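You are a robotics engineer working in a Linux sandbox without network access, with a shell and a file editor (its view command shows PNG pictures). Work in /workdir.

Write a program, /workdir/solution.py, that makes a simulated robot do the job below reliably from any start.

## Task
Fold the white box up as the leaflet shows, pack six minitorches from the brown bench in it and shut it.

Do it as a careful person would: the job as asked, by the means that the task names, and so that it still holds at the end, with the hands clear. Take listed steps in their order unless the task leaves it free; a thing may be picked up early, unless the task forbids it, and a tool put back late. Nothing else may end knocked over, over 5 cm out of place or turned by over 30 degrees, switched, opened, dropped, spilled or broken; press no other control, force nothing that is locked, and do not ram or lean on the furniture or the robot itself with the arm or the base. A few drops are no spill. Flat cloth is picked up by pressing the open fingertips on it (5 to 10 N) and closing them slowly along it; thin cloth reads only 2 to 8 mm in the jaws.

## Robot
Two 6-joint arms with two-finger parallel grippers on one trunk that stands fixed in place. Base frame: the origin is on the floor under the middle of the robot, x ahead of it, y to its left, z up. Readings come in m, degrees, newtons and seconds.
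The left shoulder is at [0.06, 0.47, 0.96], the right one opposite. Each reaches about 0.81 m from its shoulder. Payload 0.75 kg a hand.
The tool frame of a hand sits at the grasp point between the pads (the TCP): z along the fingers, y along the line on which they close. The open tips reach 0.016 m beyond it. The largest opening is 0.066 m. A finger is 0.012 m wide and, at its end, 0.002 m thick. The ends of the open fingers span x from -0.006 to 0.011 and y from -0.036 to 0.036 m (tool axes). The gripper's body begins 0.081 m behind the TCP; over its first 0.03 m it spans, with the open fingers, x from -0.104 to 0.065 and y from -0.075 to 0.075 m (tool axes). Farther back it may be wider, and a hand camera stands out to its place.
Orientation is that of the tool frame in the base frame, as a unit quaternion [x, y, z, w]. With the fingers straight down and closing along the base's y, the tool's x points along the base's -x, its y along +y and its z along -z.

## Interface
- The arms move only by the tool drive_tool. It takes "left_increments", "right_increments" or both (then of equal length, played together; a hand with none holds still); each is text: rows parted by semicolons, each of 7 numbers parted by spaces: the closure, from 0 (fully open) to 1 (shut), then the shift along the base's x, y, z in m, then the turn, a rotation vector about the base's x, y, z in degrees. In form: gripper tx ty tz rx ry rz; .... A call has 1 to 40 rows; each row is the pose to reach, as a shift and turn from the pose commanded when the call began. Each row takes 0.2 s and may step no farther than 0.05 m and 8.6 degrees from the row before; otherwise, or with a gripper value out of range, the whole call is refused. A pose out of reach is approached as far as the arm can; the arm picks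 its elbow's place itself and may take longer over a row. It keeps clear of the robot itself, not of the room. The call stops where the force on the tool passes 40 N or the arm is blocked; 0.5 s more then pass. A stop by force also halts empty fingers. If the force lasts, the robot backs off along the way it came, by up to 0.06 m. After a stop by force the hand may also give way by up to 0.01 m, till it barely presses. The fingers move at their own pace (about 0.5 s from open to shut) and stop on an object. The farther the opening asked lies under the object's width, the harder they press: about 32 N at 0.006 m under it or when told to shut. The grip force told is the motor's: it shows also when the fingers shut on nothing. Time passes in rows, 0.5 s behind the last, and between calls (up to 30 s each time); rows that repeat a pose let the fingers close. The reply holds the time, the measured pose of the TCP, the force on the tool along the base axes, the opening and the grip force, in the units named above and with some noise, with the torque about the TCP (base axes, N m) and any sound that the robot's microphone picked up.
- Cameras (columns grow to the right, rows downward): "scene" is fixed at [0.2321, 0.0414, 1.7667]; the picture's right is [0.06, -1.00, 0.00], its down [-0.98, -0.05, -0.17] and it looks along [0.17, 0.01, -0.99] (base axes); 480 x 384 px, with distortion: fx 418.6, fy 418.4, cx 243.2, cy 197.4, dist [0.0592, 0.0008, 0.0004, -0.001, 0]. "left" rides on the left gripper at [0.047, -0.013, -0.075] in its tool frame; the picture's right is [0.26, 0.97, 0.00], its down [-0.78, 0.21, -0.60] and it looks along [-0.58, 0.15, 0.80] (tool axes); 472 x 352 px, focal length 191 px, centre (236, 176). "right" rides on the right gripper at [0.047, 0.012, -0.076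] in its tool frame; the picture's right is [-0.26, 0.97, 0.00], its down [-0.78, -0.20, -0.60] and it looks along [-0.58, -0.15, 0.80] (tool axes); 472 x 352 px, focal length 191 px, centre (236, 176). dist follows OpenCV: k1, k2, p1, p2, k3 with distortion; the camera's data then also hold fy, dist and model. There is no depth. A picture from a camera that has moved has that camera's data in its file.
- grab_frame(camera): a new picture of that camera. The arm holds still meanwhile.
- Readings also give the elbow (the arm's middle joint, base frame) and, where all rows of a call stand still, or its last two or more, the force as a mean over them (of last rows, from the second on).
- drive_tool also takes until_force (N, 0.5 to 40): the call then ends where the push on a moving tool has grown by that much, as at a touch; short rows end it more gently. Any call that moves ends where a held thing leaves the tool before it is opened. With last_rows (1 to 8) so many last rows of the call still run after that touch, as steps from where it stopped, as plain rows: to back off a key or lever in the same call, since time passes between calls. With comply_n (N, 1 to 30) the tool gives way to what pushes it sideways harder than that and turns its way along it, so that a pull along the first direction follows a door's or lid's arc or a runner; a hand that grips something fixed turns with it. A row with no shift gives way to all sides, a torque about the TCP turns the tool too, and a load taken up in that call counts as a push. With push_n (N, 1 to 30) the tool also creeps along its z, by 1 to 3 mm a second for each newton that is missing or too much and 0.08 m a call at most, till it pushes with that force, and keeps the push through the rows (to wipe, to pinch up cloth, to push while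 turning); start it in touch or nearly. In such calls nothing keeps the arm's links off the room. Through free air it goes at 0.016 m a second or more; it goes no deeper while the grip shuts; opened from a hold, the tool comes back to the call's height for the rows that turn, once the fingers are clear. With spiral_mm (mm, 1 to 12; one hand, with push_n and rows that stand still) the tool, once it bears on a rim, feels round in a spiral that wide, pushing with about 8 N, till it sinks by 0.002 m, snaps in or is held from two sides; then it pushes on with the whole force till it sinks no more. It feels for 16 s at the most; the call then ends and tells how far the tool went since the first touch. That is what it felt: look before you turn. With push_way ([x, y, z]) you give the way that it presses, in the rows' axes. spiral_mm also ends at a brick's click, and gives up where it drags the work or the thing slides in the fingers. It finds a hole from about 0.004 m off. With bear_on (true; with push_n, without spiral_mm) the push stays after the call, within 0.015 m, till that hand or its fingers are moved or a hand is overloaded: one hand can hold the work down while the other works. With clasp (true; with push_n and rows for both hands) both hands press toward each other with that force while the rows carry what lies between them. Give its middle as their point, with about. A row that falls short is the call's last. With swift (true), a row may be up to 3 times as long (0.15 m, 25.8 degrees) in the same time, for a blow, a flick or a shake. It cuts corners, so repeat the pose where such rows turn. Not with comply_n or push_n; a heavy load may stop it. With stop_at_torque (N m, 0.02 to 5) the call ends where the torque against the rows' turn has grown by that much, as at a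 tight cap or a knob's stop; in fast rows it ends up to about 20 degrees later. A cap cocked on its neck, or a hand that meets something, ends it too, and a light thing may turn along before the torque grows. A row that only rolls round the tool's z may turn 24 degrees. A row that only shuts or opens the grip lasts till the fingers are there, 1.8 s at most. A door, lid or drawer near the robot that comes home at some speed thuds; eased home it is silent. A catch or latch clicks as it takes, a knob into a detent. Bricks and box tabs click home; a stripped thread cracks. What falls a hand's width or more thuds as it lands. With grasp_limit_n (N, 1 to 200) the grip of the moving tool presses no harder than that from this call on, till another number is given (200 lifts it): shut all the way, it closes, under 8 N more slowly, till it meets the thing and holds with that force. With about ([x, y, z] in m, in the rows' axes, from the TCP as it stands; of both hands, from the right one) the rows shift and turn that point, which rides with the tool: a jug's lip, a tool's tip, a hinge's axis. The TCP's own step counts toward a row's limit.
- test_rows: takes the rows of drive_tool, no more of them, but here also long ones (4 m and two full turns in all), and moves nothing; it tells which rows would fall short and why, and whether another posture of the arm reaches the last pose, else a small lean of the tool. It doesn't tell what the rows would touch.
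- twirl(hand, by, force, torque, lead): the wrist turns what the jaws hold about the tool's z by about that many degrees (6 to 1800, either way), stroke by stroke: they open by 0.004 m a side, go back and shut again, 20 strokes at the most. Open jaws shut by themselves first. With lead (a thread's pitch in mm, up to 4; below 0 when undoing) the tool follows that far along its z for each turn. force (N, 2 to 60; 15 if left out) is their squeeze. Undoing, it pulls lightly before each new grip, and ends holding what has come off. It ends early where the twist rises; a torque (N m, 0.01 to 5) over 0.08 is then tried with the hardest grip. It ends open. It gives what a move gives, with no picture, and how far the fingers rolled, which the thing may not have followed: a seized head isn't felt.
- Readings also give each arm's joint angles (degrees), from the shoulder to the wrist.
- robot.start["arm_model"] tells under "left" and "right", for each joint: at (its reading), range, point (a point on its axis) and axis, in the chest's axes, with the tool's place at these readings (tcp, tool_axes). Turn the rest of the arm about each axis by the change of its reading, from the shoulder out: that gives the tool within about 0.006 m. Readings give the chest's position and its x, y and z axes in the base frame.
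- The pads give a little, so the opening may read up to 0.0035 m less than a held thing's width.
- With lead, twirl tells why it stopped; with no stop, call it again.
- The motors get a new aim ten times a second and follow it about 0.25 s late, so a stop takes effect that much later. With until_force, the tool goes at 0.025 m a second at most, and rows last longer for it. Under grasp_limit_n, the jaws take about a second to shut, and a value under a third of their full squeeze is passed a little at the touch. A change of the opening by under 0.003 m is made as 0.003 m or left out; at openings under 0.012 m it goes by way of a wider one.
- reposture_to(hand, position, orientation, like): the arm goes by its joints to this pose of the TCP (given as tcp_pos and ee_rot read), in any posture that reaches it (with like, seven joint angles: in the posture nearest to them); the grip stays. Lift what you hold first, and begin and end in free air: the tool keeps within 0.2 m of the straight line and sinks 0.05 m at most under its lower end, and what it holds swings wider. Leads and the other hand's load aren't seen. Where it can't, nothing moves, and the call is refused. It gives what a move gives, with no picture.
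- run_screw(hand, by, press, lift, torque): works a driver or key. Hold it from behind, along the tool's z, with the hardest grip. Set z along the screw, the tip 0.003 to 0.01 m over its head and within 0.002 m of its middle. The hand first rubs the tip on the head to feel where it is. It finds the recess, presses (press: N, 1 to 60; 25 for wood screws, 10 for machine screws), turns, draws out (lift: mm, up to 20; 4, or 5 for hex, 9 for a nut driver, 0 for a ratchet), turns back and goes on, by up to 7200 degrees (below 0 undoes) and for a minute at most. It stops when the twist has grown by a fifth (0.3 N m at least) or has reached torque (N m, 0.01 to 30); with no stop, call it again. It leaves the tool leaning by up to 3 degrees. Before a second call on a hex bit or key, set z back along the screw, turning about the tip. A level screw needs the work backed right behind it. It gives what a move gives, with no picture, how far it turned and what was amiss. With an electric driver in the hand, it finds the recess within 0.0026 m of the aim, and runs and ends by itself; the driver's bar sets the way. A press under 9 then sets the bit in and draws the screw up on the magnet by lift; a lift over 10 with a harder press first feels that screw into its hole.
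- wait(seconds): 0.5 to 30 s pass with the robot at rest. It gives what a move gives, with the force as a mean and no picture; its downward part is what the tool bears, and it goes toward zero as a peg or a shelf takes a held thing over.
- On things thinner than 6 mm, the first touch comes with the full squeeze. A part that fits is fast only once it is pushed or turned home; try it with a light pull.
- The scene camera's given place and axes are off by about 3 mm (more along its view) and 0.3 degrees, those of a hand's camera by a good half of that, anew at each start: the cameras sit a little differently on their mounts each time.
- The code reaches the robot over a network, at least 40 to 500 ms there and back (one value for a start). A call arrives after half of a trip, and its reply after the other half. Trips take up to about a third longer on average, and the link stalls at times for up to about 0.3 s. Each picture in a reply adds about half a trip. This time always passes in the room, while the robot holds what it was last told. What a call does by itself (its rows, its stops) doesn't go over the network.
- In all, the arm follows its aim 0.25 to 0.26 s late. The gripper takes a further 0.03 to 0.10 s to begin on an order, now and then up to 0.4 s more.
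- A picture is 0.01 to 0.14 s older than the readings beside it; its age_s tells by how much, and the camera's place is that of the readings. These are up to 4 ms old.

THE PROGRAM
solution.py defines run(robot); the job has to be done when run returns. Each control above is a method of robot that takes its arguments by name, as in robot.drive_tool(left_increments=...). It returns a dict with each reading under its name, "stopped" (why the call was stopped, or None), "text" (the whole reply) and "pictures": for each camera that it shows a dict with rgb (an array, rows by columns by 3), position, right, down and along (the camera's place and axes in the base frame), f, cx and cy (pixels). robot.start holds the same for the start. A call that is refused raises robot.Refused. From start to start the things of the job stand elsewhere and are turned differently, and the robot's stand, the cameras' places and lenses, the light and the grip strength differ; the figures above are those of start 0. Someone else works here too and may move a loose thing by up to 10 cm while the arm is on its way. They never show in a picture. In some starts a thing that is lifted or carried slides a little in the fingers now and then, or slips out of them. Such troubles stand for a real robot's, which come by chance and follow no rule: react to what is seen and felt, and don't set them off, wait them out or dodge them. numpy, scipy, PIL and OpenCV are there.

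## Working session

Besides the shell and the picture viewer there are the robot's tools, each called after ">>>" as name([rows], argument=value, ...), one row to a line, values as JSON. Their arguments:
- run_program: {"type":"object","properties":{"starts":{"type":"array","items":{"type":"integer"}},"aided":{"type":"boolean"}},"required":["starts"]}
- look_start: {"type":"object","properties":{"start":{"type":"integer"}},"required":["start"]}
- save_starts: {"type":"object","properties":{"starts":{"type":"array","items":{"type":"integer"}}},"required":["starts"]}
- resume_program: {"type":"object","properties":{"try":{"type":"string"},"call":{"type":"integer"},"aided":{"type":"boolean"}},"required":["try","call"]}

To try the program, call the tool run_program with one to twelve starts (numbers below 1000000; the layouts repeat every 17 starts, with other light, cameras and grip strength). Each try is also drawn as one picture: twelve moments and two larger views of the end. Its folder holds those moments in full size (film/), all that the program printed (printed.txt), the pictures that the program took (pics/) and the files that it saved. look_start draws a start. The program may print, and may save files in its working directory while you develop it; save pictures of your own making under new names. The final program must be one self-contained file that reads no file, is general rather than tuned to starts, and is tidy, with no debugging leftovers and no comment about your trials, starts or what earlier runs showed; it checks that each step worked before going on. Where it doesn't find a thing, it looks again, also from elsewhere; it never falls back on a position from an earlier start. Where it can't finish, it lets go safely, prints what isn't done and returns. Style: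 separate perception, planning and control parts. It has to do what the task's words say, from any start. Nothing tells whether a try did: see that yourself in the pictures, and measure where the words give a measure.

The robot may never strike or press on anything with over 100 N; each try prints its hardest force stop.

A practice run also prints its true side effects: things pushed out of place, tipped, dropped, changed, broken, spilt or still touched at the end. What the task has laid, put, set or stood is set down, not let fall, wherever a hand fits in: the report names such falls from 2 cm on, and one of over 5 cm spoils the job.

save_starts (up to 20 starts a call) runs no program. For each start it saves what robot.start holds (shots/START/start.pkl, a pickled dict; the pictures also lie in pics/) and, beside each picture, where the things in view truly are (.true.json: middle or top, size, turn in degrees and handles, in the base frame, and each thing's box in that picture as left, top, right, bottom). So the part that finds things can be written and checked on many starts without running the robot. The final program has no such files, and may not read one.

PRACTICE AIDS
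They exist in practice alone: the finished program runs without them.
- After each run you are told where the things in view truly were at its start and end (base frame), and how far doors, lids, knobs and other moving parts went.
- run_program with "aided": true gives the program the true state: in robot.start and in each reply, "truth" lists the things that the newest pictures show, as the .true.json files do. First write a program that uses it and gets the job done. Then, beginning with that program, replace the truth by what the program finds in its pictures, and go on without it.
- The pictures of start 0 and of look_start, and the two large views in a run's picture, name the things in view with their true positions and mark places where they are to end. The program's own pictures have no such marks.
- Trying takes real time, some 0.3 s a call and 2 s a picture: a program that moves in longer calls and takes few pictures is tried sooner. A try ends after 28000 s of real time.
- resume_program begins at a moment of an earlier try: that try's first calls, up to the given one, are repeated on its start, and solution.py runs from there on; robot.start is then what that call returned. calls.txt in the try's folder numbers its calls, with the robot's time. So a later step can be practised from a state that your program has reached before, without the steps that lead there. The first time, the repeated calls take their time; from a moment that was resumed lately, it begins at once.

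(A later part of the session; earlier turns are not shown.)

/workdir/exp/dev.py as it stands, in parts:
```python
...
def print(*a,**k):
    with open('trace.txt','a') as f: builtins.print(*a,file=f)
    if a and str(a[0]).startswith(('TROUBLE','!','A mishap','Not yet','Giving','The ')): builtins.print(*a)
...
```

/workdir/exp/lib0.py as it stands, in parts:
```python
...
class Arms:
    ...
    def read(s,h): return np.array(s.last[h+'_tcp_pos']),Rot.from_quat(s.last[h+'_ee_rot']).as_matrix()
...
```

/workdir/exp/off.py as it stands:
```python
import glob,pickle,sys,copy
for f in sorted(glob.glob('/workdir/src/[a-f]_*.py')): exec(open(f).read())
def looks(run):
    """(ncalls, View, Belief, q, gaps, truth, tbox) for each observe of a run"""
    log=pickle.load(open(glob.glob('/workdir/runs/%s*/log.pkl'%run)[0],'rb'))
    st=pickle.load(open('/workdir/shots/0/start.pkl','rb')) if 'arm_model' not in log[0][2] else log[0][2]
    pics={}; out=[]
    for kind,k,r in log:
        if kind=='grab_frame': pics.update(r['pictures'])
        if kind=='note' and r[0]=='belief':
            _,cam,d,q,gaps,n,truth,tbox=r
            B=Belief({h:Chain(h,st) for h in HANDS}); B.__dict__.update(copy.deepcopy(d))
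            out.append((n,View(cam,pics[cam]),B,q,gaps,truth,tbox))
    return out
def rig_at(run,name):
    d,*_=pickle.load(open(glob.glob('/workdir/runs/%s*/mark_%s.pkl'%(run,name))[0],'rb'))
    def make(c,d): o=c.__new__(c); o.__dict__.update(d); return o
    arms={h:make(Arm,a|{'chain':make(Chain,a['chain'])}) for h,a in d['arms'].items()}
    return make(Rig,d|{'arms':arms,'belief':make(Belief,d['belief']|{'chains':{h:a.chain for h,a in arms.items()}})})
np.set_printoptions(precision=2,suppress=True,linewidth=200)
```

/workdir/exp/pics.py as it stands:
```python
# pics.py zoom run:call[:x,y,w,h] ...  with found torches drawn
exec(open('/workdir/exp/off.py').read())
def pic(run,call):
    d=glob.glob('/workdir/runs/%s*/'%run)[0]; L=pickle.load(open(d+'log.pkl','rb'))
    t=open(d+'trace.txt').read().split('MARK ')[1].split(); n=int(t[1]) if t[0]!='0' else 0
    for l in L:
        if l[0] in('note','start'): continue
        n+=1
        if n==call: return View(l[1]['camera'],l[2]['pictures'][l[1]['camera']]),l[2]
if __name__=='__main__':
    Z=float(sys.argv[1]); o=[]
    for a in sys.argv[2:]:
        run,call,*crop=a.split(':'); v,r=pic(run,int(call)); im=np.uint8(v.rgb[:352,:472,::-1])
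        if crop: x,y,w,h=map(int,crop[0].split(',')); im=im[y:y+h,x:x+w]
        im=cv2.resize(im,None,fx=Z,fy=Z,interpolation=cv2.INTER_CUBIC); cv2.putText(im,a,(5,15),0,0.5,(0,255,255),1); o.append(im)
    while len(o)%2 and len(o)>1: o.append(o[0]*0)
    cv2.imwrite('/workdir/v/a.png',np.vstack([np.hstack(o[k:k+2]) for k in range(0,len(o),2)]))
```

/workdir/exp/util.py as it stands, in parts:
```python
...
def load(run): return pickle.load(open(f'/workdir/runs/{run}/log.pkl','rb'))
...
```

View /workdir/v/a.png

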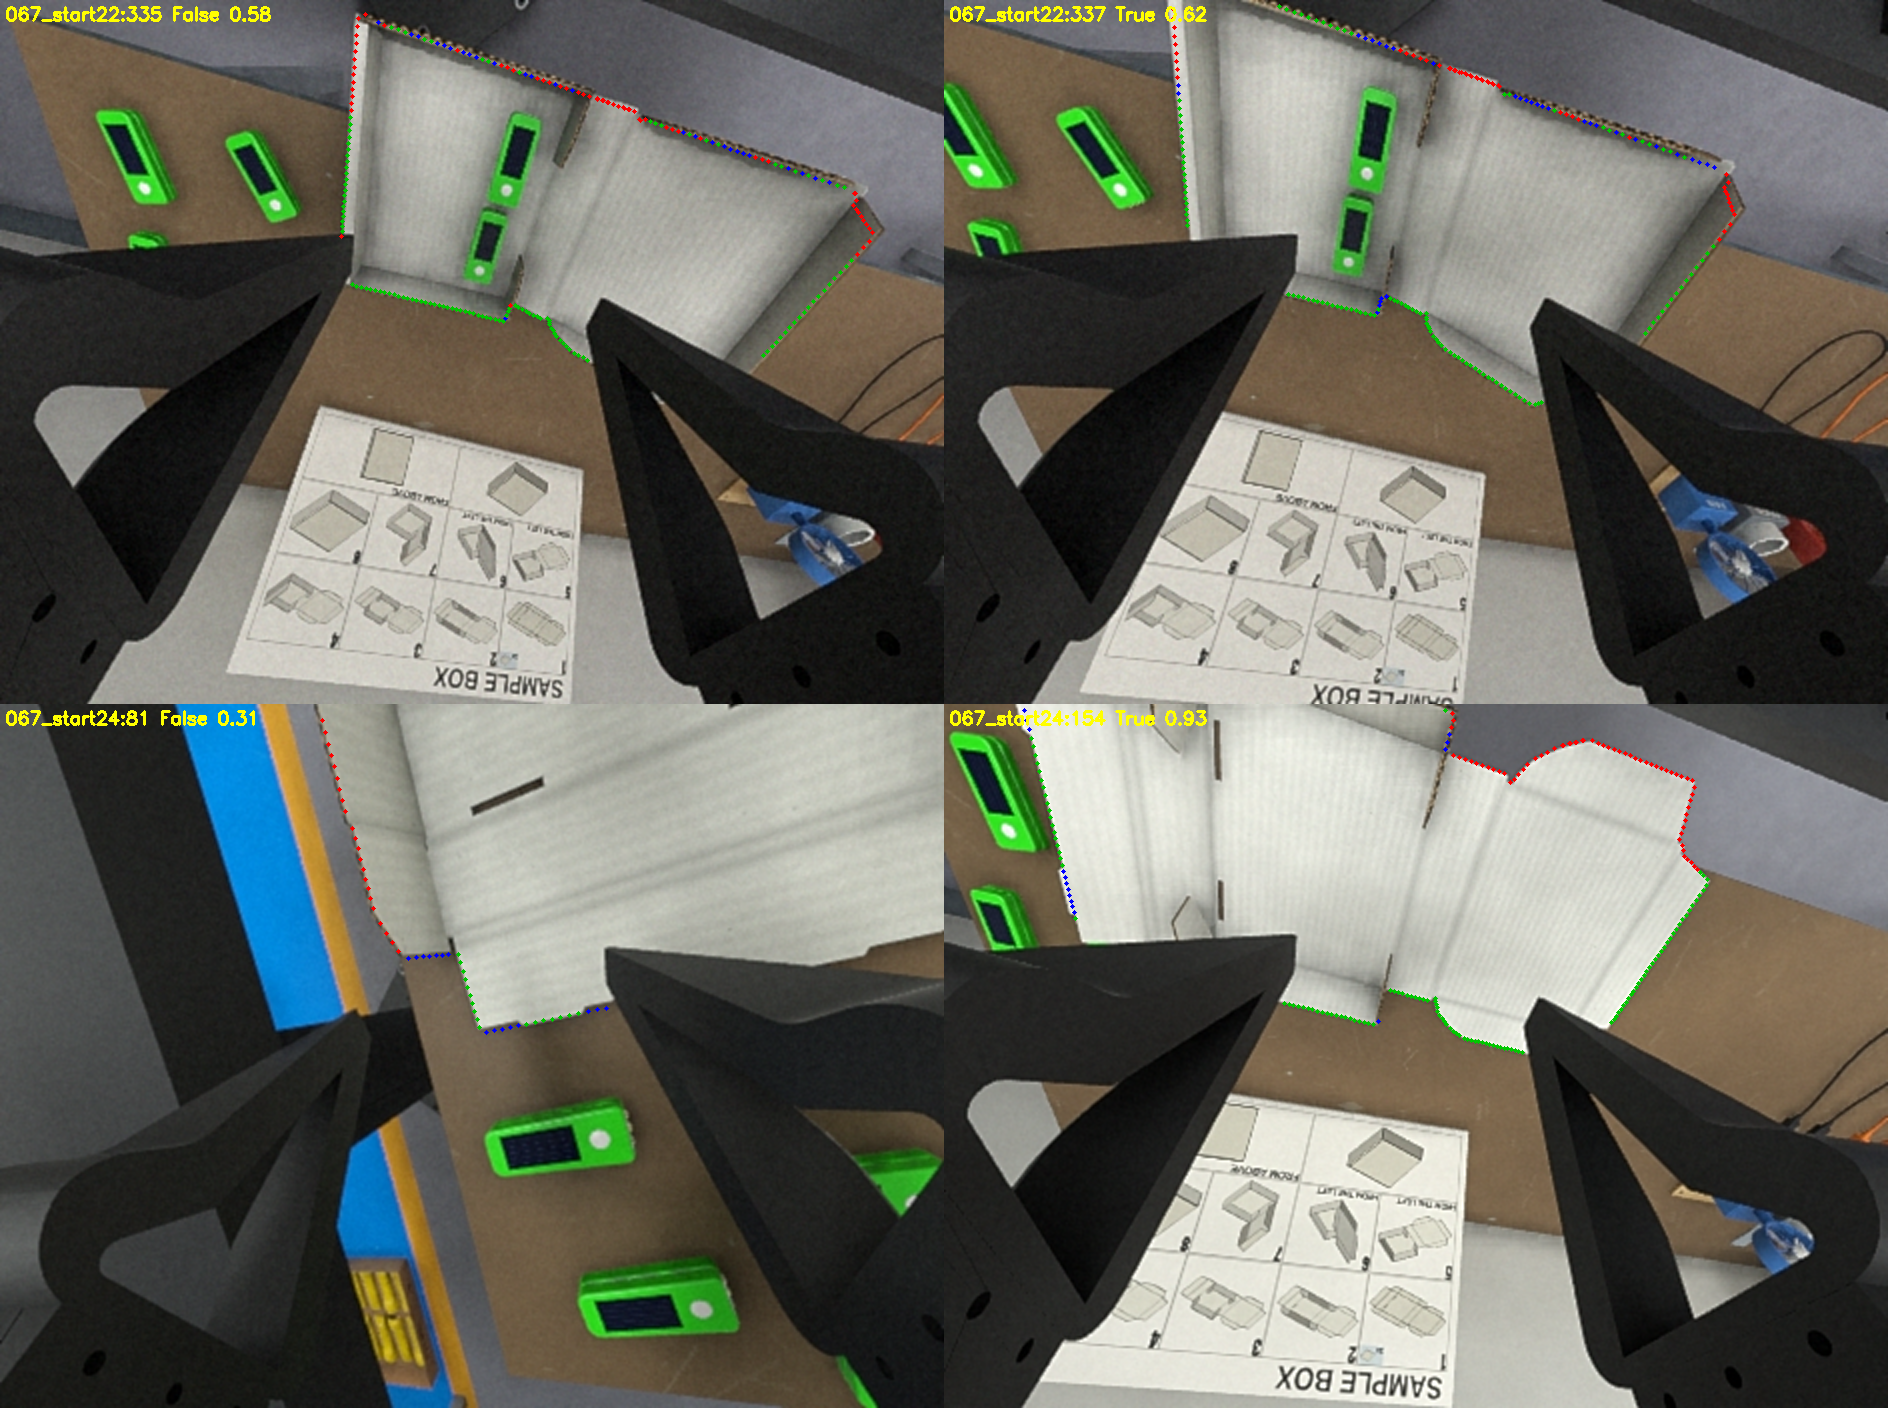

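```bash
cd /workdir && cat exp/evalsee.py exp/sub.py exp/dry.py; for s in 32 33; do echo == $s; awk '/STEP 13/,/STEP 14/' runs/067_start$s/trace.txt | cut -c1-200 | grep -v "see#" | cut -c1-170; done
```

```text
# evalsee.py [-p] runs... : shares per look; with -p also from priors that are off
exec(open('/workdir/exp/off.py').read())
import time
P='-p' in sys.argv; rng=np.random.default_rng(0); S=[]; E=[]; A={}; res={}
for run in [a for a in sys.argv[1:] if a[0]!='-']:
    o=[];last=None;t0=time.process_time()
    for n,v,B,q,gaps,truth,tbox in looks(run):
        if n==last: continue
        last=n; B0=copy.deepcopy(B); B.loosen_box(0.002); k=[B.at["creases"][i] for i,nm in enumerate(CREASES) if B.doubt(nm)>0.02]; B.cov[k,k]+=0.05**2; ok=B.observe(v,q,gaps); S.append(B.last[0])
        if B.last[0]<0.78 or B.last[1]>15: o.append('%d%s:%.2f/%.0f'%(n,v.name[0],*B.last[:2]))
        if ok:
            E.append([*(B.x[:2]-tbox['centre'][:2])*1000])
            for nm,a in B.angles().items():
                if 0.1<B.doubt(nm)<2 and nm in truth: A.setdefault(nm,[]).append(a-truth[nm])
        if P and ok and len(B0.states)==1:
            for d in (0.008,0.02,0.06):
                C=copy.deepcopy(B); a=rng.uniform(0,7); C.x[:3]+=[d*np.cos(a),d*np.sin(a),rng.normal()*d*3]
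                ok2=C.follow(v,q,gaps); e=np.linalg.norm(C.x[:2]-B.x[:2])*1000+abs(C.x[2]-B.x[2])*100
                k='rej' if not ok2 else 'good' if e<4 else 'WRONG'; res.setdefault(d,{}).setdefault(k,[]).append('%s:%d%s e%.0f s%.2f'%(run[-2:],n,v.name[0],e,C.last[0]))
    print(run,' '.join(o),'t%.0f'%(time.process_time()-t0))
print(np.percentile(S,[0,5,10,25,50,75]),'box',np.mean(E,0),np.std(E,0),{k:'%.1f±%.1f'%(np.median(v),np.std(v)) for k,v in A.items()})
for d,r in res.items(): print(d,{k:len(v) for k,v in r.items()},r.get('WRONG',[])[:14])
def sub(f,a,b):
    f='/workdir/src/'+f if not f.startswith(('/','exp')) else f
    s=open(f).read(); assert s.count(a)==1,(f,a[:60],s.count(a)); open(f,'w').write(s.replace(a,b))
def between(f,a,b,new):
    f='/workdir/src/'+f; s=open(f).read(); i=s.index(a); j=s.index(b,i); open(f,'w').write(s[:i]+new+s[j:])
# dry run of the current solution.py with an ideal robot: python3 exp/dry.py [start] [-v]
import sys,builtins,pickle,json
exec(open('/workdir/solution.py').read())
K=int(sys.argv[1]) if len(sys.argv)>1 and sys.argv[1].isdigit() else 0; V='-v' in sys.argv
things=json.load(open(f'/workdir/shots/{K}/pics/000_scene.true.json'))['things']
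TB=[t for t in things if t['name']=='white box'][0]
TT=[lying(*t['centre'][:2],np.radians(t['yaw'])) for t in things if t['name']=='minitorch']
class Dry:
    Refused=type('Refused',(Exception,),{}); start=pickle.load(open(f'/workdir/shots/{K}/start.pkl','rb')); t=0
far=[0,None]; where=['']
def dry_play(self,tracks,**o):
    n=max(len(r) for r in tracks.values()); dry_play.rows+=n+3; self.reply=dict(self.reply); self.reply["text"]="click"; self.reply['left_grasp_force']=0
    worst=9
    for k in range(0,n,2):
        qs={h:(tracks[h][min(k,len(tracks[h])-1)][:2] if h in tracks else (self.arms[h].q,self.arms[h].gap)) for h in HANDS}
        b={h:arm_bodies(self.arms[h].chain,q,self.belief.tool(h,q),g) for h,(q,g) in qs.items()}
        worst=min(worst,clearance(b['left'][2:7],body_points(b['right'][:7])),clearance(b['right'][2:7],body_points(b['left'][:7])))
        if '-c' in sys.argv:
            for i in range(7):
                for j in range(7):
                    d=max(b[A][m][0].distance(carry(inverse(b[A][m][1]),body_points([b[C][o_]],0.004))).min() for A,m,C,o_ in (('left',i,'right',j),('right',j,'left',i)))
                    if d<0.012: builtins.print('     pair',where[0],k,i,j,round(d*1000))
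        P=body_points(b['left'][:6]+b['right'][:6]); P=P[(P[:,2]<BENCH+0.275)&(P[:,1]>-0.02)]
        if len(P): far[0]=max(far[0],(P[:,0]-0.36*(P[:,2]-BENCH)).max())
    if worst<0.012: builtins.print('   CLEARANCE %.0f'%(worst*1000),where[0],list(tracks))
    for side,rows in tracks.items():
        a=self.arms[side]; last=a.chain.tool(a.goal)
        for q,g,p,pt in rows:
            T=a.chain.tool(q)
            if np.linalg.norm(T[:3,3]-last[:3,3])>0.047 or angle_between(T,last)>8.3 or np.abs(q-a.goal).max()>0.5: builtins.print('BIG STEP',where[0],side,np.degrees(q-a.goal))
            last=T; a.q=a.goal=q; a.asked_gap=g; a.gap=max(g,0.0023); a.push=p
        if V: builtins.print('  ',side,len(rows),'rows to',np.round(carry(self.tool(side),TIP)*1000),'q',np.degrees(a.q).round())
dry_play.rows=0
def anchor(s,side,T): s.arms[side].q=s.arms[side].chain.joints(T); s.arms[side].restart(T)
Rig.play=dry_play; Rig.error=lambda s,h: np.zeros(3); Rig.anchor=anchor
class FV:
    def __init__(s,n): s.name=n
Rig.picture=lambda s,c: FV(c)
def follow(B,*a):
    if len(B.states)>1:
        st=B.states[0]
        if list(st)[0] in SIDES: st={list(st)[0]:30}
        if st.get('lid')==45: st=B.states[1]
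        if st.get('back')==38: st={'back':34,'lid':0}
        B.expect(st,2)
    return True
Belief.follow=follow
def search(B,*a): B.place_box(lying(*TB['centre'][:2],np.radians(TB['yaw']))); return True
Belief.search=search
Packing.torches_in=lambda s,v: [(T.copy(),True) for T in TT]
_pick=Packing.pick; _lay=Packing.lay
def pick(s,side,torch,*a):
    _pick(s,side,torch,*a); k=min(range(len(TT)),key=lambda k:np.linalg.norm((TT[k]-torch)[:2,3])); del TT[k]; s.rig.go(side,torch_grip(torch,*a[0],a[1],gap=28)); return torch
def lay(s,side,target,*a): _lay(s,side,target,*a); TT.append(lying(*target[:2,3],heading(target))); builtins.print('   laid',side,np.round(target[:2,3]*1000),a)
Packing.pick=pick; Packing.lay=lay
Skills.check_grip=lambda *a:None
def tell(j,t):
    where[0]=t
    if V: builtins.print(t)
Skills.tell=tell
def mark(rig,n): builtins.print('      far %.0f time %.0f'%(far[0]*1000,dry_play.rows*0.2)); far[0]=0
def print(*a):
    if a[0]!='torches': builtins.print(*a)
main(Dry())
== 32
STEP 13 pack six torches 858s
torches [(268, -270, 18), (263, -364, -13), (119, -282, 0), (124, -358, 19), (-12, -248, -11), (18, -356, 20)]
#318 877s gripped (15, -1) 14 False l[  -8 -248    6] e[-1  1 -4] g0.0/24 F2 | 333 119 741 y0 t0 NS89 NBE90 front89 ridge87 back33 inner92 FS89 FBE91
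A mishap (pack six torches): row 5 steps farther than a row can; nothing moved.
torches [(268, -270, 19), (263, -364, -14), (119, -282, 1), (124, -358, 20), (43, -177, 4), (18, -356, 20)]
   #328 SAYS ['stopped in row 2 (left hand): the force on the tool passed its limit at 40 N (the readings are from after the ']
A mishap (pack six torches): a move was cut short (stopped in row 2 (left hand): the force on the tool passed its limit at 40 N (the readings are from after the stop); th
#335 916s took far side l[101  34  17] e[ 0 -1  3] g1.8/30 F2 | 339 61 742 y-10 t0 NBE90 front89 ridge86 back33 inner94 FS89 FW89 FBE90
torches [(269, -266, 18), (264, -360, -14), (120, -278, 0), (125, -354, 19), (42, -176, -3), (19, -352, 20)]
#349 942s gripped (15, 1) 0 False l[  48 -175    5] e[ 1  2 -2] g27.6/30 F4 | 332 116 741 y0 t0 NS89 NBE90 front89 ridge86 back33 inner94 FS89 FBE90
#350 946s carried l[47 43 76] e[ 2 -1  3] g27.6/30 F-4 | 332 116 741 y0 t0 NBE90 front89 ridge86 back33 inner94 FS89 FW89 FBE90
#355 952s laid l[46 45  9] e[0 1 0] g36.7/0 F3 | 332 116 741 y0 t0 NBE90 front89 ridge86 back33 inner94 FS89 FBE90 FFE90
torches [(42, 45, 2), (268, -267, 18), (263, -361, -14), (119, -278, 0), (124, -354, 19), (18, -352, 20)]
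#367 981s gripped (0, 1) 0 False r[ 118 -279    5] e[-1 -1  0] g27.6/29 F3 | 332 116 741 y0 t0 NS89 front89 ridge86 inner94 FS89 flap69 NW89
#368 984s carried r[  -8 -136   33] e[-4  0  0] g27.6/29 F2 | 332 116 741 y0 t0 NS89 NBE90 front89 ridge86 inner94 FS89 flap69 FBE90
#371 988s laid r[  -5 -136    4] e[0 0 0] g36.7/0 F3 | 332 116 741 y0 t0 NS89 NBE90 front89 ridge86 inner94 FS89 flap69 FBE90
torches [(42, 45, 2), (268, -267, 18), (263, -361, -14), (124, -354, 19), (-4, -136, 0), (18, -352, 20)]
#383 1017s gripped (0, 1) 0 False l[  -4 -134    5] e[0 1 0] g27.3/29 F4 | 332 116 741 y0 t0 NS89 NBE90 front89 ridge86 back33 inner94 FS89 FBE90
#384 1020s carried l[-42  42  74] e[-1 -2  0] g27.3/30 F-4 | 332 116 741 y0 t0 NS89 NBE90 front89 ridge86 back33 inner94 NW89 FBE90
#388 1025s laid l[-42  45   8] e[-1  1 -1] g36.7/0 F3 | 332 115 741 y0 t0 NS89 NBE90 front89 ridge86 back33 inner94 FS89 FBE90
torches [(-41, 42, 0), (42, 45, 2), (268, -267, 18), (263, -361, -14), (124, -354, 19), (18, -352, 20)]
#399 1044s gripped (-30, 1) 0 False r[ 273 -264    8] e[0 1 0] g27.6/31 F4 | 332 115 741 y0 t0 front89 ridge86 inner94 FS89 flap69 NW89 FW89
#400 1048s carried r[41  3 78] e[-4  0  0] g27.6/30 F1 | 332 115 741 y0 t0 NS89 NBE90 front89 ridge86 back33 inner94 FS89 FBE90
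#405 1054s laid r[46  2 14] e[1 0 1] g36.7/0 F3 | 332 115 741 y0 t0 NS89 NBE90 front89 ridge86 back33 inner94 FS89 FBE90
torches [(-41, 43, 0), (42, 3, -2), (42, 45, 1), (263, -361, -14), (124, -354, 19), (18, -352, 20)]
#415 1079s gripped (0, 1) 0 False r[  17 -353    6] e[1 0 1] g27.6/29 F6 | 332 115 741 y0 t0 front89 ridge86 inner94 FS89 flap69 NW89 FW89
#416 1084s carried r[-43   2  76] e[-2 -1  0] g27.6/29 F0 | 332 115 741 y0 t0 NS89 NBE90 front89 ridge86 back33 inner94 FS89 FBE90
#421 1090s laid r[-43   2   8] e[-2 -1 -3] g36.7/0 F2 | 332 116 741 y0 t0 NS89 NFE90 NBE90 front89 ridge86 back33 inner94 FS89
torches [(-43, 0, -1), (-42, 42, -1), (41, 3, -2), (42, 45, 2), (263, -361, -14), (123, -354, 19)]
#431 1116s gripped (-38, 1) -7 True r[ 130 -352   10] e[1 0 0] g28.3/30 F4 | 332 116 741 y0 t0 front89 ridge86 inner94 FS89 flap69 NW89 FW89
#432 1120s carried r[ 44 -40  74] e[-1 -2 -1] g28.3/30 F0 | 332 116 741 y0 t0 NS89 NBE90 front89 ridge86 back33 inner94 FS89 FBE90
#437 1126s laid r[ 45 -36  13] e[0 2 3] g37.4/0 F3 | 332 113 741 y1 t0 NS89 NBE90 front89 ridge86 back33 inner94 FS89 FBE90
torches [(-43, 2, -1), (-41, 43, 0), (39, -36, 0), (42, 7, -5), (43, 45, 1), (260, -360, -14)]
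#449 1153s gripped (15, -1) 0 False r[ 266 -362    6] e[ 1 -1  0] g27.6/30 F5 | 331 112 741 y1 t0 front89 ridge86 inner94 FS89 flap69 NW89 FW89
#450 1158s carried r[-40 -39  72] e[-4 -1 -1] g27.6/30 F1 | 331 112 741 y1 t0 NS89 NBE90 front89 ridge86 back33 inner94 FS89 FBE90
#454 1164s laid r[-36 -39   8] e[ 1 -1  0] g36.7/0 F3 | 331 112 741 y1 t0 NS89 NFE90 NBE90 front89 ridge86 back33 inner94 FS89
torches [(-41, -40, 1), (-43, 2, 0), (-41, 43, -1), (39, -36, 1), (42, 7, -5), (42, 45, 1)]
MARK 14 460
STEP 14 shut the box 1178s
== 33
STEP 13 pack six torches 685s
torches [(288, -325, -2), (129, -333, -2), (217, -255, -5), (112, -255, -14), (-14, -315, 6), (-19, -239, 9)]
#260 704s gripped (0, -1) -14 False l[ -19 -236    0] e[ 0  3 -9] g0.0/21 F1 | 339 121 741 y0 t0 NS89 front89 ridge86 NBE90 back34 inner93 FS89 FBE91
A mishap (pack six torches): row 5 steps farther than a row can; nothing moved.
torches [(-14, -317, 8), (28, -158, 10), (113, -255, -12), (132, -335, -1), (217, -255, -1), (291, -326, 1)]
! not seen
torches [(28, -151, 12), (34, -284, 16), (151, -206, -4), (181, -282, 6), (255, -190, 7), (337, -251, 7)]
   #284 SAYS ['stopped in row 27 (left hand): the force on the tool passed its limit at 40 N (the readings are from after the']
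A mishap (pack six torches): a move was cut short (stopped in row 27 (left hand): the force on the tool passed its limit at 40 N (the readings are from after the stop); t
A mishap (pack six torches): the box is not where it was.
#297 791s took far side l[102  36  18] e[1 1 4] g1.8/28 F-1 | 348 55 742 y-36 t0 front89 ridge86 NBE90 back27 inner93 FS91 FW89 FBE91
torches [(297, -312, 0), (139, -324, -1), (224, -243, -2), (118, -247, -12), (-6, -310, 8), (-5, -203, -30)]
#311 818s gripped (15, -1) 0 False l[  -1 -203    5] e[-1  1 -2] g27.6/28 F3 | 340 115 741 y-1 t0 NS89 front89 ridge86 NBE90 back27 inner93 FS91 FBE91
#312 822s carried l[45 43 74] e[-1 -1  0] g27.6/28 F-4 | 340 115 741 y-1 t0 front89 ridge86 NBE90 back27 inner93 FS91 FW89 FBE91
#316 827s laid l[45 45  8] e[-1  1  0] g36.6/0 F2 | 340 115 741 y-1 t0 NS89 front89 ridge86 NBE90 back27 inner93 FS91 FBE91
torches [(43, 45, 0), (297, -312, 0), (139, -324, 1), (224, -244, -3), (119, -247, -13), (-6, -310, 9)]
#326 850s gripped (0, 1) 0 False r[ 118 -248    5] e[-1 -1  0] g27.6/28 F4 | 340 115 741 y-1 t0 NS89 front89 ridge86 inner93 FS91 flap68 NW89
#327 853s carried r[  -4 -137   33] e[-3 -1  1] g27.6/28 F2 | 340 115 741 y-1 t0 NS89 front89 ridge86 NBE90 inner93 FS91 flap68 FBE91
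#330 857s laid r[  -4 -137    3] e[-2  0 -2] g36.8/0 F3 | 340 115 741 y-1 t0 NS89 front89 ridge86 NBE90 back27 inner93 FS91 FBE91
torches [(43, 46, 0), (-3, -135, 0), (-7, -310, 9), (139, -326, 0), (223, -244, 1), (298, -314, 2)]
#347 898s gripped (0, -1) 0 False l[  -2 -134    4] e[ 0  1 -2] g27.6/27 F4 | 340 115 741 y-1 t0 NS89 front89 ridge86 NBE90 back27 inner93 FS91 FBE91
#348 901s carried l[-41  44  72] e[0 0 0] g27.6/27 F-5 | 340 115 741 y-1 t0 NS89 front89 ridge86 NBE90 back27 inner93 FS91 FBE91
#352 906s laid l[-41  44   7] e[0 0 0] g36.8/0 F4 | 340 115 741 y-1 t0 NS89 front89 ridge86 NBE90 back27 inner93 FS91 FBE91
torches [(-40, 44, 0), (43, 45, 0), (296, -312, -1), (138, -324, -1), (223, -244, -1), (-6, -309, 9)]
#363 924s gripped (30, -1) 0 False r[ 231 -245    9] e[1 0 1] g27.6/27 F2 | 340 115 741 y-1 t0 front89 ridge86 inner93 FS91 flap68 NW89
#364 929s carried r[44  1 78] e[-2 -1  0] g27.6/28 F3 | 340 115 741 y-1 t0 NS89 front89 ridge86 NBE90 back27 inner93 FS91 FBE91
#369 935s laid r[45  3 13] e[0 0 0] g36.8/0 F4 | 340 115 741 y-1 t0 NS89 front89 ridge86 NBE90 back27 inner93 FS91 FBE91
torches [(-39, 44, 0), (39, 5, -1), (43, 45, 0), (297, -313, -1), (138, -324, -1), (-6, -310, 8)]
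#381 962s gripped (0, 1) 0 False r[  -5 -309    5] e[0 0 0] g27.6/28 F1 | 340 115 741 y-1 t0 NS89 front89 ridge86 inner93 FS91 flap68 NW89
#382 966s carried r[-43   3  75] e[-2  0 -1] g27.6/28 F0 | 340 115 741 y-1 t0 NS89 front89 ridge86 NBE90 back27 inner93 FS91 FBE91
#387 972s laid r[-41  -1   8] e[ 0 -4 -3] g36.8/0 F4 | 340 115 741 y-1 t0 NS89 NFE90 front89 ridge86 NBE90 back27 inner93 FS91
torches [(-41, 0, -1), (35, 3, 1), (-39, 43, 0), (43, 45, 0), (296, -313, 1), (137, -324, 0)]
#397 1002s gripped (0, 1) 0 False r[ 137 -326    5] e[-1  0  0] g27.6/28 F4 | 340 115 741 y-1 t0 front89 ridge86 inner93 FS91 flap68 NW89 FW89
#398 1005s carried r[  -3 -138   33] e[-1 -1  0] g27.6/28 F2 | 340 115 741 y-1 t0 NS89 front89 ridge86 NBE90 back27 inner93 FS91 FBE91
#400 1008s laid r[  -4 -138    2] e[-2 -2 -2] g36.8/0 F3 | 340 115 741 y-1 t0 NS89 front89 ridge86 NBE90 back27 inner93 FS91 FBE91
torches [(-41, 0, -1), (34, 4, 1), (-39, 44, 0), (43, 45, 0), (296, -314, 2), (-5, -135, 3)]
#414 1044s gripped (0, 1) 0 False l[  -2 -135    1] e[-1  1 -4] g27.4/28 F1 | 340 115 741 y-1 t0 NS89 front89 ridge86 NBE90 back27 inner93 FS91 FBE91
#415 1046s carried l[ 40 -37  73] e[-1  1  1] g27.4/28 F-4 | 340 115 741 y-1 t0 NS89 front89 ridge86 NBE90 back27 inner93 FS91 FBE91
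#420 1052s laid l[ 40 -37   7] e[-1  1 -1] g36.8/0 F3 | 340 115 741 y-1 t0 NS89 front89 ridge86 NBE90 back27 inner93 FS91 FBE91
torches [(-41, 0, -2), (35, 4, 1), (-40, 44, -1), (43, -39, 0), (43, 44, 0), (296, -313, 0)]
#431 1071s gripped (15, -1) 0 False r[ 301 -317    5] e[-1 -2 -2] g27.6/28 F3 | 340 115 741 y-1 t0 front89 ridge86 FS91 flap68 NW89 FW89
#432 1076s carried r[-39 -38  74] e[-3  0  1] g27.6/27 F2 | 340 115 741 y-1 t0 NS89 front89 ridge86 NBE90 back27 inner93 FS91 FBE91
#437 1082s laid r[-37 -40   6] e[ 0 -2 -3] g36.8/0 F4 | 339 114 741 y-1 t0 NS89 NFE90 front89 ridge86 NBE90 back27 inner93 FS91
torches [(-40, -41, 0), (-40, 2, -2), (33, 4, 0), (-40, 43, -1), (44, -39, 0), (43, 44, 0)]
MARK 14 443
STEP 14 shut the box 1096s
```

```bash
cd /workdir && cat exp/calls.py; python3 exp/calls.py 067_start32 314 331 minitorch | cut -c1-330; python3 exp/calls.py 067_start33 256 290 | cut -c1-250
```

```text
import pickle,sys,glob,numpy as np
run,a,b=sys.argv[1],int(sys.argv[2]),int(sys.argv[3])
d=glob.glob('runs/%s*/'%run)[0]
L=pickle.load(open(d+'log.pkl','rb'))
t=open(d+'trace.txt').readline().split(); n=int(t[2]) if t[0]=='MARK' and t[1]!='0' else 0
for l in L:
    if l[0] in('note','start'): continue
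    n+=1
    if a<=n<=b:
        r=l[2]; k=l[1]
        s=' '.join('%s %.0f'%(x['name'][10:],x['now']) for x in r.get('truth',[]) if 'now' in x and any(w in x['name'] for w in sys.argv[4:] or ['']))
        print(n,l[0][:5],[(h[0],k[h+'_increments'].count(';')+1) for h in('left','right') if h+'_increments' in k],*['%s g%.1f/%.0f F%s'%(h[0],r[h+'_finger_gap']*1000,r[h+'_grasp_force'],np.round(r[h+'_wrist_force']).astype(int)) for h in('left','right') if h+'_finger_gap' in r],s,'CLICK'*('click' in r['text']))
314 grab_ []  
315 drive [('l', 2)] l g44.4/0 F[ 2 -4  4] r g66.1/0 F[3 0 1]  
316 drive [('l', 1)] l g44.4/0 F[ 10 -22  -4] r g66.1/0 F[3 1 2]  
317 drive [('l', 1)] l g44.4/0 F[-2  5 -4] r g66.1/0 F[4 0 1]  
318 drive [('l', 8)] l g0.0/24 F[1 0 2] r g66.1/0 F[3 1 0]  
319 drive [('l', 8)] l g18.5/0 F[  9 -19  -5] r g66.1/0 F[3 1 0]  
320 drive [('l', 11)] l g66.1/0 F[ 6 -9  1] r g66.1/0 F[3 1 1]  
321 grab_ []  
322 drive [('l', 4)] l g66.1/0 F[-5 10 -4] r g66.1/0 F[2 1 1]  
323 grab_ []  
324 drive [('l', 16)] l g66.1/0 F[ 6 -1  3] r g66.1/0 F[1 2 0]  
325 grab_ []  
326 drive [('l', 28)] l g66.1/0 F[-6 17 21] r g66.1/0 F[2 1 0]  
327 grab_ []  
328 drive [('l', 2)] l g45.1/2 F[ 10 -13  -2] r g66.1/0 F[1 0 1]  
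329 drive [('l', 6)] l g62.6/0 F[ 10 -16  -3] r g66.1/0 F[2 0 0]  
330 repos [] l g62.6/0 F[ 4 -6 -3] r g66.1/0 F[1 0 0]  
331 drive [('l', 28)] l g65.8/0 F[ 6 -9  2] r g66.1/0 F[1 0 0]  
256 grab_ [] wall top 86 front wall 89 inner wall 93 left side 89 right side 89 left back ear 90 right back ear 91 back wall 34 
257 drive [('l', 2)] l g44.0/0 F[-1 -1  4] r g66.0/0 F[3 0 2] front wall 89 wall top 86 inner wall 93 left side 89 right side 89 left back ear 90 right back ear 91 back wall 34 
258 drive [('l', 1)] l g44.0/0 F[-10  20   2] r g66.0/0 F[4 0 2] front wall 89 wall top 86 inner wall 93 left side 89 right side 89 left back ear 90 right back ear 91 back wall 34 
259 drive [('l', 1)] l g44.0/0 F[  7 -18  -5] r g66.0/0 F[4 0 1] front wall 89 wall top 86 inner wall 93 left side 89 right side 89 left back ear 90 right back ear 91 back wall 34 
260 drive [('l', 8)] l g0.0/21 F[  4 -10   1] r g66.0/0 F[3 0 1] front wall 89 wall top 86 inner wall 93 left side 89 right side 89 left back ear 90 right back ear 91 back wall 34 
261 drive [('l', 8)] l g18.0/0 F[  8 -18  -4] r g66.0/0 F[2 0 0] wall top 86 front wall 89 inner wall 93 left side 89 right side 89 left back ear 90 right back ear 91 back wall 34 
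262 drive [('l', 27)] l g64.0/0 F[ 6 -7  0] r g66.0/0 F[2 0 1] left lid wing 89 lid 2 lid flap 68 left back ear 90 back wall 34 right lid wing 89 left side 89 right back ear 91 
263 grab_ [] left lid wing 89 lid 2 lid flap 68 left back ear 90 back wall 34 right lid wing 89 left side 89 right back ear 91 
264 drive [('l', 4)] l g64.0/0 F[-5  9 -2] r g66.0/0 F[2 0 0] wall top 86 left side 89 left back ear 90 left lid wing 89 inner wall 93 front wall 89 back wall 34 lid 2 
265 grab_ [] wall top 86 left side 89 left back ear 90 left lid wing 89 left front ear 90 inner wall 93 front wall 89 back wall 34 
266 drive [('l', 16)] l g64.0/0 F[6 0 2] r g66.0/0 F[ 1  0 -1] lid flap 68 left lid wing 89 lid 2 right lid wing 89 back wall 34 left back ear 90 right back ear 91 
267 grab_ [] lid flap 68 left lid wing 89 lid 2 right lid wing 89 back wall 34 left back ear 90 right back ear 91 
268 drive [('r', 15)] l g64.0/0 F[6 0 0] r g66.0/0 F[-7 -6 -6] lid flap 68 left lid wing 89 lid 2 right lid wing 89 back wall 34 left back ear 90 right back ear 91 
269 grab_ [] lid flap 68 left lid wing 89 lid 2 right lid wing 89 back wall 34 left back ear 90 right back ear 91 
270 drive [('r', 15)] l g64.0/0 F[5 0 1] r g66.0/0 F[-6 -9 -6] lid flap 68 left lid wing 89 lid 2 right lid wing 89 wall top 86 front wall 89 back wall 34 
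271 grab_ [] lid flap 68 left lid wing 89 lid 2 right lid wing 89 wall top 86 front wall 89 back wall 34 
272 drive [('r', 16)] l g64.0/0 F[5 0 1] r g66.0/0 F[6 1 3] lid flap 68 left lid wing 89 lid 2 right lid wing 89 back wall 34 left back ear 90 right back ear 91 
273 drive [('l', 26)] l g64.4/1 F[-1  9 14] r g66.0/0 F[5 1 2] front wall 89 inner wall 93 wall top 86 right side 89 left front ear 90 right back ear 91 left side 89 back wall 33 
274 grab_ [] right front ear 90 front wall 89 inner wall 93 wall top 86 right side 89 right back ear 91 left side 89 back wall 33 
275 drive [('l', 26)] l g64.0/0 F[ 6 -9  0] r g66.0/0 F[4 0 1] left lid wing 89 left back ear 90 left side 89 wall top 86 lid 2 back wall 33 lid flap 68 inner wall 93 
276 grab_ [] left lid wing 89 left back ear 90 left side 89 wall top 86 lid 2 back wall 33 lid flap 68 inner wall 93 
277 drive [('l', 16)] l g64.0/0 F[6 0 1] r g66.0/0 F[3 1 2] lid flap 68 left lid wing 89 lid 2 right lid wing 89 left back ear 90 back wall 33 right back ear 91 
278 grab_ [] lid flap 68 left lid wing 89 lid 2 right lid wing 89 left back ear 90 back wall 33 right back ear 91 
279 drive [('r', 15)] l g64.0/0 F[6 0 2] r g66.0/0 F[-7 -4 -4] lid flap 68 left lid wing 89 lid 2 right lid wing 89 left back ear 90 back wall 33 wall top 86 
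280 grab_ [] lid flap 68 left lid wing 89 lid 2 right lid wing 89 left back ear 90 back wall 33 wall top 86 
281 drive [('r', 15)] l g64.0/0 F[5 0 1] r g66.0/0 F[ -5 -10  -7] lid flap 68 left lid wing 89 lid 2 wall top 86 right lid wing 89 front wall 89 inner wall 93 
282 grab_ [] lid flap 68 left lid wing 89 lid 2 wall top 86 right lid wing 89 front wall 89 inner wall 93 
283 drive [('r', 16)] l g64.0/0 F[ 5 -1  0] r g66.0/0 F[5 1 4] lid flap 68 left lid wing 89 lid 2 right lid wing 89 left back ear 90 back wall 33 right back ear 91 
284 drive [('l', 27)] l g64.0/0 F[  5 -10  -6] r g66.0/0 F[2 0 0] front wall 89 inner wall 93 wall top 86 right side 92 right back ear 91 left side 89 back wall 27 left back ear 90 
285 drive [('l', 5)] l g64.0/0 F[  9 -18  -2] r g66.0/0 F[1 0 1] wall top 86 inner wall 93 front wall 89 right side 92 right back ear 91 left side 89 back wall 27 left back ear 90 
286 repos [] l g64.0/0 F[ 10 -18  -2] r g66.0/0 F[2 0 0] wall top 86 inner wall 93 front wall 89 right side 92 right back ear 91 left side 89 back wall 27 left back ear 90 
287 drive [('l', 27)] l g64.0/0 F[ 7 -8  1] r g66.0/0 F[2 0 0] left lid wing 89 left back ear 90 left side 89 lid flap 68 lid 0 back wall 27 wall top 86 right lid wing 89 
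288 grab_ [] left lid wing 89 left back ear 90 left side 89 lid flap 68 lid 0 back wall 27 wall top 86 right lid wing 89 
289 drive [('l', 11)] l g30.0/0 F[-14  16   0] r g66.0/0 F[2 0 1] right side 92 right back ear 91 back wall 27 right lid wing 89 wall top 86 inner wall 93 front wall 89 left back ear 90 
290 grab_ [] right side 92 right back ear 91 back wall 27 right lid wing 89 wall top 86 inner wall 93 front wall 89 left back ear 90 
```

```bash
cd /workdir && cat > exp/t1.py <<'E'
exec(open('/workdir/exp/off.py').read())
def calls(run):
    d=glob.glob('/workdir/runs/%s*/'%run)[0]; L=pickle.load(open(d+'log.pkl','rb')); n=0
    for l in L:
        if l[0] in('note','start'): continue
        n+=1; yield n,l
for run,rng in (('067_start32',(313,329)),('067_start33',(255,262)),('067_start33',(273,274)),('067_start33',(284,285))):
    for n,l in calls(run):
        if rng[0]<=n<=rng[1] and l[0]=='drive_tool' and 'left_increments' in l[1]:
            r=l[2]; tb=[t for t in r.get('truth',[]) if t['name']=='white box']
            print(run,n,r['left_tcp_pos'],r['left_joint angles'],r['left_elbow'],tb and (tb[0]['centre'],tb[0]['yaw']),[t['centre'][:2] for t in r.get('truth',[]) if t['name']=='minitorch' and t['centre'][0]<0.42 and t['centre'][1]>-0.15])
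            rows=l[1]['left_increments'].split(';')
            if len(rows)<9: print('     ',[np.round(np.array(x.split(),float)*[1,1e3,1e3,1e3,1,1,1],1).tolist() for x in rows[-3:]])
E
python3 exp/t1.py; python3 exp/pics.py 1.5 067_start32:314 067_start32:327 067_start33:256 067_start33:274
```

```text
067_start32 313 [0.3254, -0.1214, 0.8211] [67.4, 59.7, 0.0, 39.9, -5.9, 62.1, 60.5] [0.1709, 0.2032, 1.06] ([0.333, 0.119, 0.741], 0.0) [[0.318, -0.129]]
067_start32 315 [0.3258, -0.1212, 0.7908] [67.4, 61.8, 0.0, 41.7, -6.2, 58.0, 61.1] [0.1719, 0.1998, 1.0491] ([0.333, 0.119, 0.741], 0.0) [[0.347, -0.09]]
      [[0.2, -1.3, 3.4, -21.2, 0.8, 0.3, 0.1], [0.3, -1.2, 3.5, -36.8, 0.8, 0.3, 0.1]]
067_start32 316 [0.3249, -0.1203, 0.7869] [67.4, 61.8, 0.0, 42.5, -6.2, 57.2, 61.3] [0.1719, 0.1998, 1.0491] ([0.333, 0.119, 0.741], 0.0) [[0.374, -0.057]]
      [[0.3, 1.2, -3.2, 15.3, -1.4, -0.6, -0.0]]
067_start32 317 [0.3238, -0.1202, 0.7877] [67.4, 61.8, 0.0, 42.3, -5.8, 57.7, 61.3] [0.1719, 0.1998, 1.0491] ([0.333, 0.119, 0.741], 0.0) [[0.374, -0.057]]
      [[0.3, 0.4, -3.1, 6.3, -0.7, 0.0, 0.1]]
067_start32 318 [0.3238, -0.1204, 0.7611] [67.4, 64.2, 0.0, 42.7, -6.0, 54.6, 61.5] [0.1739, 0.197, 1.0371] ([0.333, 0.119, 0.741], 0.0) [[0.374, -0.057]]
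      [[0.8, -1.4, 5.1, -44.3, 1.8, 0.5, -0.1], [1.0, -1.4, 5.1, -44.3, 1.8, 0.5, -0.1], [1.0, -1.4, 5.1, -44.3, 1.8, 0.5, -0.1]]
067_start32 319 [0.3102, -0.0949, 0.8065] [67.8, 53.2, 0.0, 55.2, -6.4, 55.1, 62.7] [0.1641, 0.215, 1.0922] ([0.333, 0.119, 0.741], 0.0) [[0.374, -0.057]]
      [[0.7, -5.9, 10.8, 15.4, 0.8, 0.4, 0.5], [0.7, -10.8, 18.3, 36.6, 0.9, 0.3, 0.5], [0.7, -15.9, 25.7, 57.8, 0.9, 0.3, 0.5]]
067_start32 320 [0.2847, 0.2077, 0.9522] [49.8, 3.0, 0.0, 107.4, -0.7, 72.8, 51.2] [0.109, 0.4129, 1.2559] ([0.333, 0.119, 0.741], 0.0) [[0.374, -0.057]]
067_start32 322 [0.2856, 0.1359, 0.9721] [56.2, 12.4, 0.0, 90.9, -0.4, 80.0, 57.5] [0.1281, 0.368, 1.2399] ([0.333, 0.119, 0.741], 0.0) [[0.374, -0.057]]
      [[0.0, 2.6, -55.0, 13.0, 0.1, 0.1, 0.1], [0.0, 1.2, -72.0, 17.0, 0.1, 0.1, 0.1], [0.0, 0.3, -79.3, 18.6, 0.1, 0.0, 0.1]]
067_start32 324 [0.2535, 0.5246, 0.9734] [-13.5, -26.8, 0.0, 132.6, -2.3, 75.9, -11.8] [-0.0199, 0.4509, 1.2549] ([0.333, 0.119, 0.741], 0.0) [[0.374, -0.057]]
067_start32 326 [0.3965, -0.0369, 0.7658] [54.3, 55.9, 0.0, 58.1, 8.2, 51.2, -123.1] [0.2242, 0.2411, 1.0789] ([0.337, 0.074, 0.741], -10.0) [[0.374, -0.057]]
067_start32 328 [0.3962, -0.046, 0.7637] [54.6, 57.0, 0.0, 56.4, 9.1, 50.4, -125.6] [0.224, 0.2379, 1.073] ([0.34, 0.056, 0.742], -11.0) [[0.372, -0.061]]
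      [[0.2, 2.0, 5.4, -20.6, 0.7, 0.5, -0.8], [0.3, 2.2, 5.0, -36.1, 0.7, 0.5, -2.1]]
067_start32 329 [0.3906, -0.022, 0.8307] [53.7, 45.8, 0.0, 64.8, 8.9, 53.6, -125.9] [0.2119, 0.2629, 1.1272] ([0.339, 0.06, 0.741], -10.0) [[0.372, -0.061]]
      [[0.0, 0.6, 7.8, 33.1, -0.7, -0.5, -0.0], [0.0, -1.6, 16.0, 54.5, -0.6, -0.5, -0.0], [0.0, -3.7, 24.4, 75.9, -0.5, -0.6, -0.1]]
067_start33 255 [0.3167, -0.1167, 0.8239] [65.3, 63.3, 0.0, 31.3, 3.4, 72.0, -106.3] [0.183, 0.2021, 1.0419] ([0.339, 0.121, 0.741], 0.0) [[0.319, -0.118]]
067_start33 257 [0.316, -0.1148, 0.7917] [65.4, 64.4, 0.0, 35.2, 3.5, 67.0, -107.7] [0.1839, 0.2008, 1.0358] ([0.339, 0.121, 0.741], 0.0) [[0.35, -0.068]]
      [[0.2, 0.3, 3.6, -20.9, 0.8, 0.4, -0.3], [0.3, 1.9, 4.3, -36.5, 0.8, 0.4, -0.7]]
067_start33 258 [0.3149, -0.1153, 0.7872] [65.3, 65.8, 0.0, 33.2, 3.9, 68.3, -108.3] [0.184, 0.1992, 1.0289] ([0.339, 0.121, 0.741], 0.0) [[0.367, -0.037]]
      [[0.3, 2.1, -1.5, 1.1, -0.3, 0.1, -0.3]]
067_start33 259 [0.3173, -0.1141, 0.7848] [65.0, 65.7, 0.0, 33.8, 4.1, 67.7, -108.8] [0.1861, 0.2003, 1.0289] ([0.339, 0.121, 0.741], 0.0) [[0.367, -0.037]]
      [[0.3, 2.8, -1.2, 15.3, -1.2, -0.6, 0.2]]
067_start33 260 [0.3174, -0.112, 0.7575] [65.0, 67.6, 0.0, 35.3, 4.0, 64.5, -109.0] [0.1871, 0.1979, 1.0191] ([0.339, 0.121, 0.741], 0.0) [[0.367, -0.037]]
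      [[0.8, -2.6, 3.4, -41.5, 1.5, 0.6, 0.0], [1.0, -2.6, 3.4, -41.5, 1.5, 0.6, 0.0], [1.0, -2.6, 3.4, -41.5, 1.5, 0.6, 0.0]]
067_start33 261 [0.3138, -0.0889, 0.8094] [64.3, 57.3, 0.0, 45.6, 4.3, 66.5, -109.7] [0.183, 0.2141, 1.072] ([0.339, 0.121, 0.741], 0.0) [[0.367, -0.037]]
      [[0.7, 1.4, 11.1, 16.8, 0.8, 0.3, -0.1], [0.7, -0.2, 17.5, 39.0, 0.9, 0.3, -0.1], [0.7, -1.7, 24.0, 61.3, 0.9, 0.3, -0.0]]
067_start33 262 [0.2925, 0.2077, 0.953] [48.3, 0.7, 0.0, 110.2, 0.2, 67.1, 46.1] [0.1021, 0.4228, 1.259] ([0.339, 0.121, 0.741], 0.0) [[0.367, -0.037]]
067_start33 273 [0.3848, -0.0256, 0.7591] [57.1, 67.7, 0.0, 33.9, -1.1, 78.9, -112.6] [0.2229, 0.218, 1.019] ([0.338, 0.087, 0.741], -7.0) [[0.336, -0.063]]
067_start33 284 [0.353, -0.0629, 0.7703] [60.4, 60.9, 0.0, 45.7, 2.7, 64.8, -117.1] [0.2042, 0.2168, 1.054] ([0.347, 0.055, 0.741], -35.0) [[0.328, -0.086]]
067_start33 285 [0.3562, -0.0555, 0.8525] [59.8, 52.0, 0.0, 47.3, 2.6, 70.8, -117.0] [0.197, 0.2342, 1.0981] ([0.347, 0.055, 0.741], -35.0) [[0.328, -0.086]]
      [[0.0, 1.8, 4.2, 34.4, -0.7, -0.5, -0.0], [0.0, 0.7, 8.9, 57.1, -0.6, -0.6, -0.0], [0.0, -0.5, 13.5, 79.8, -0.6, -0.6, -0.0]]
```

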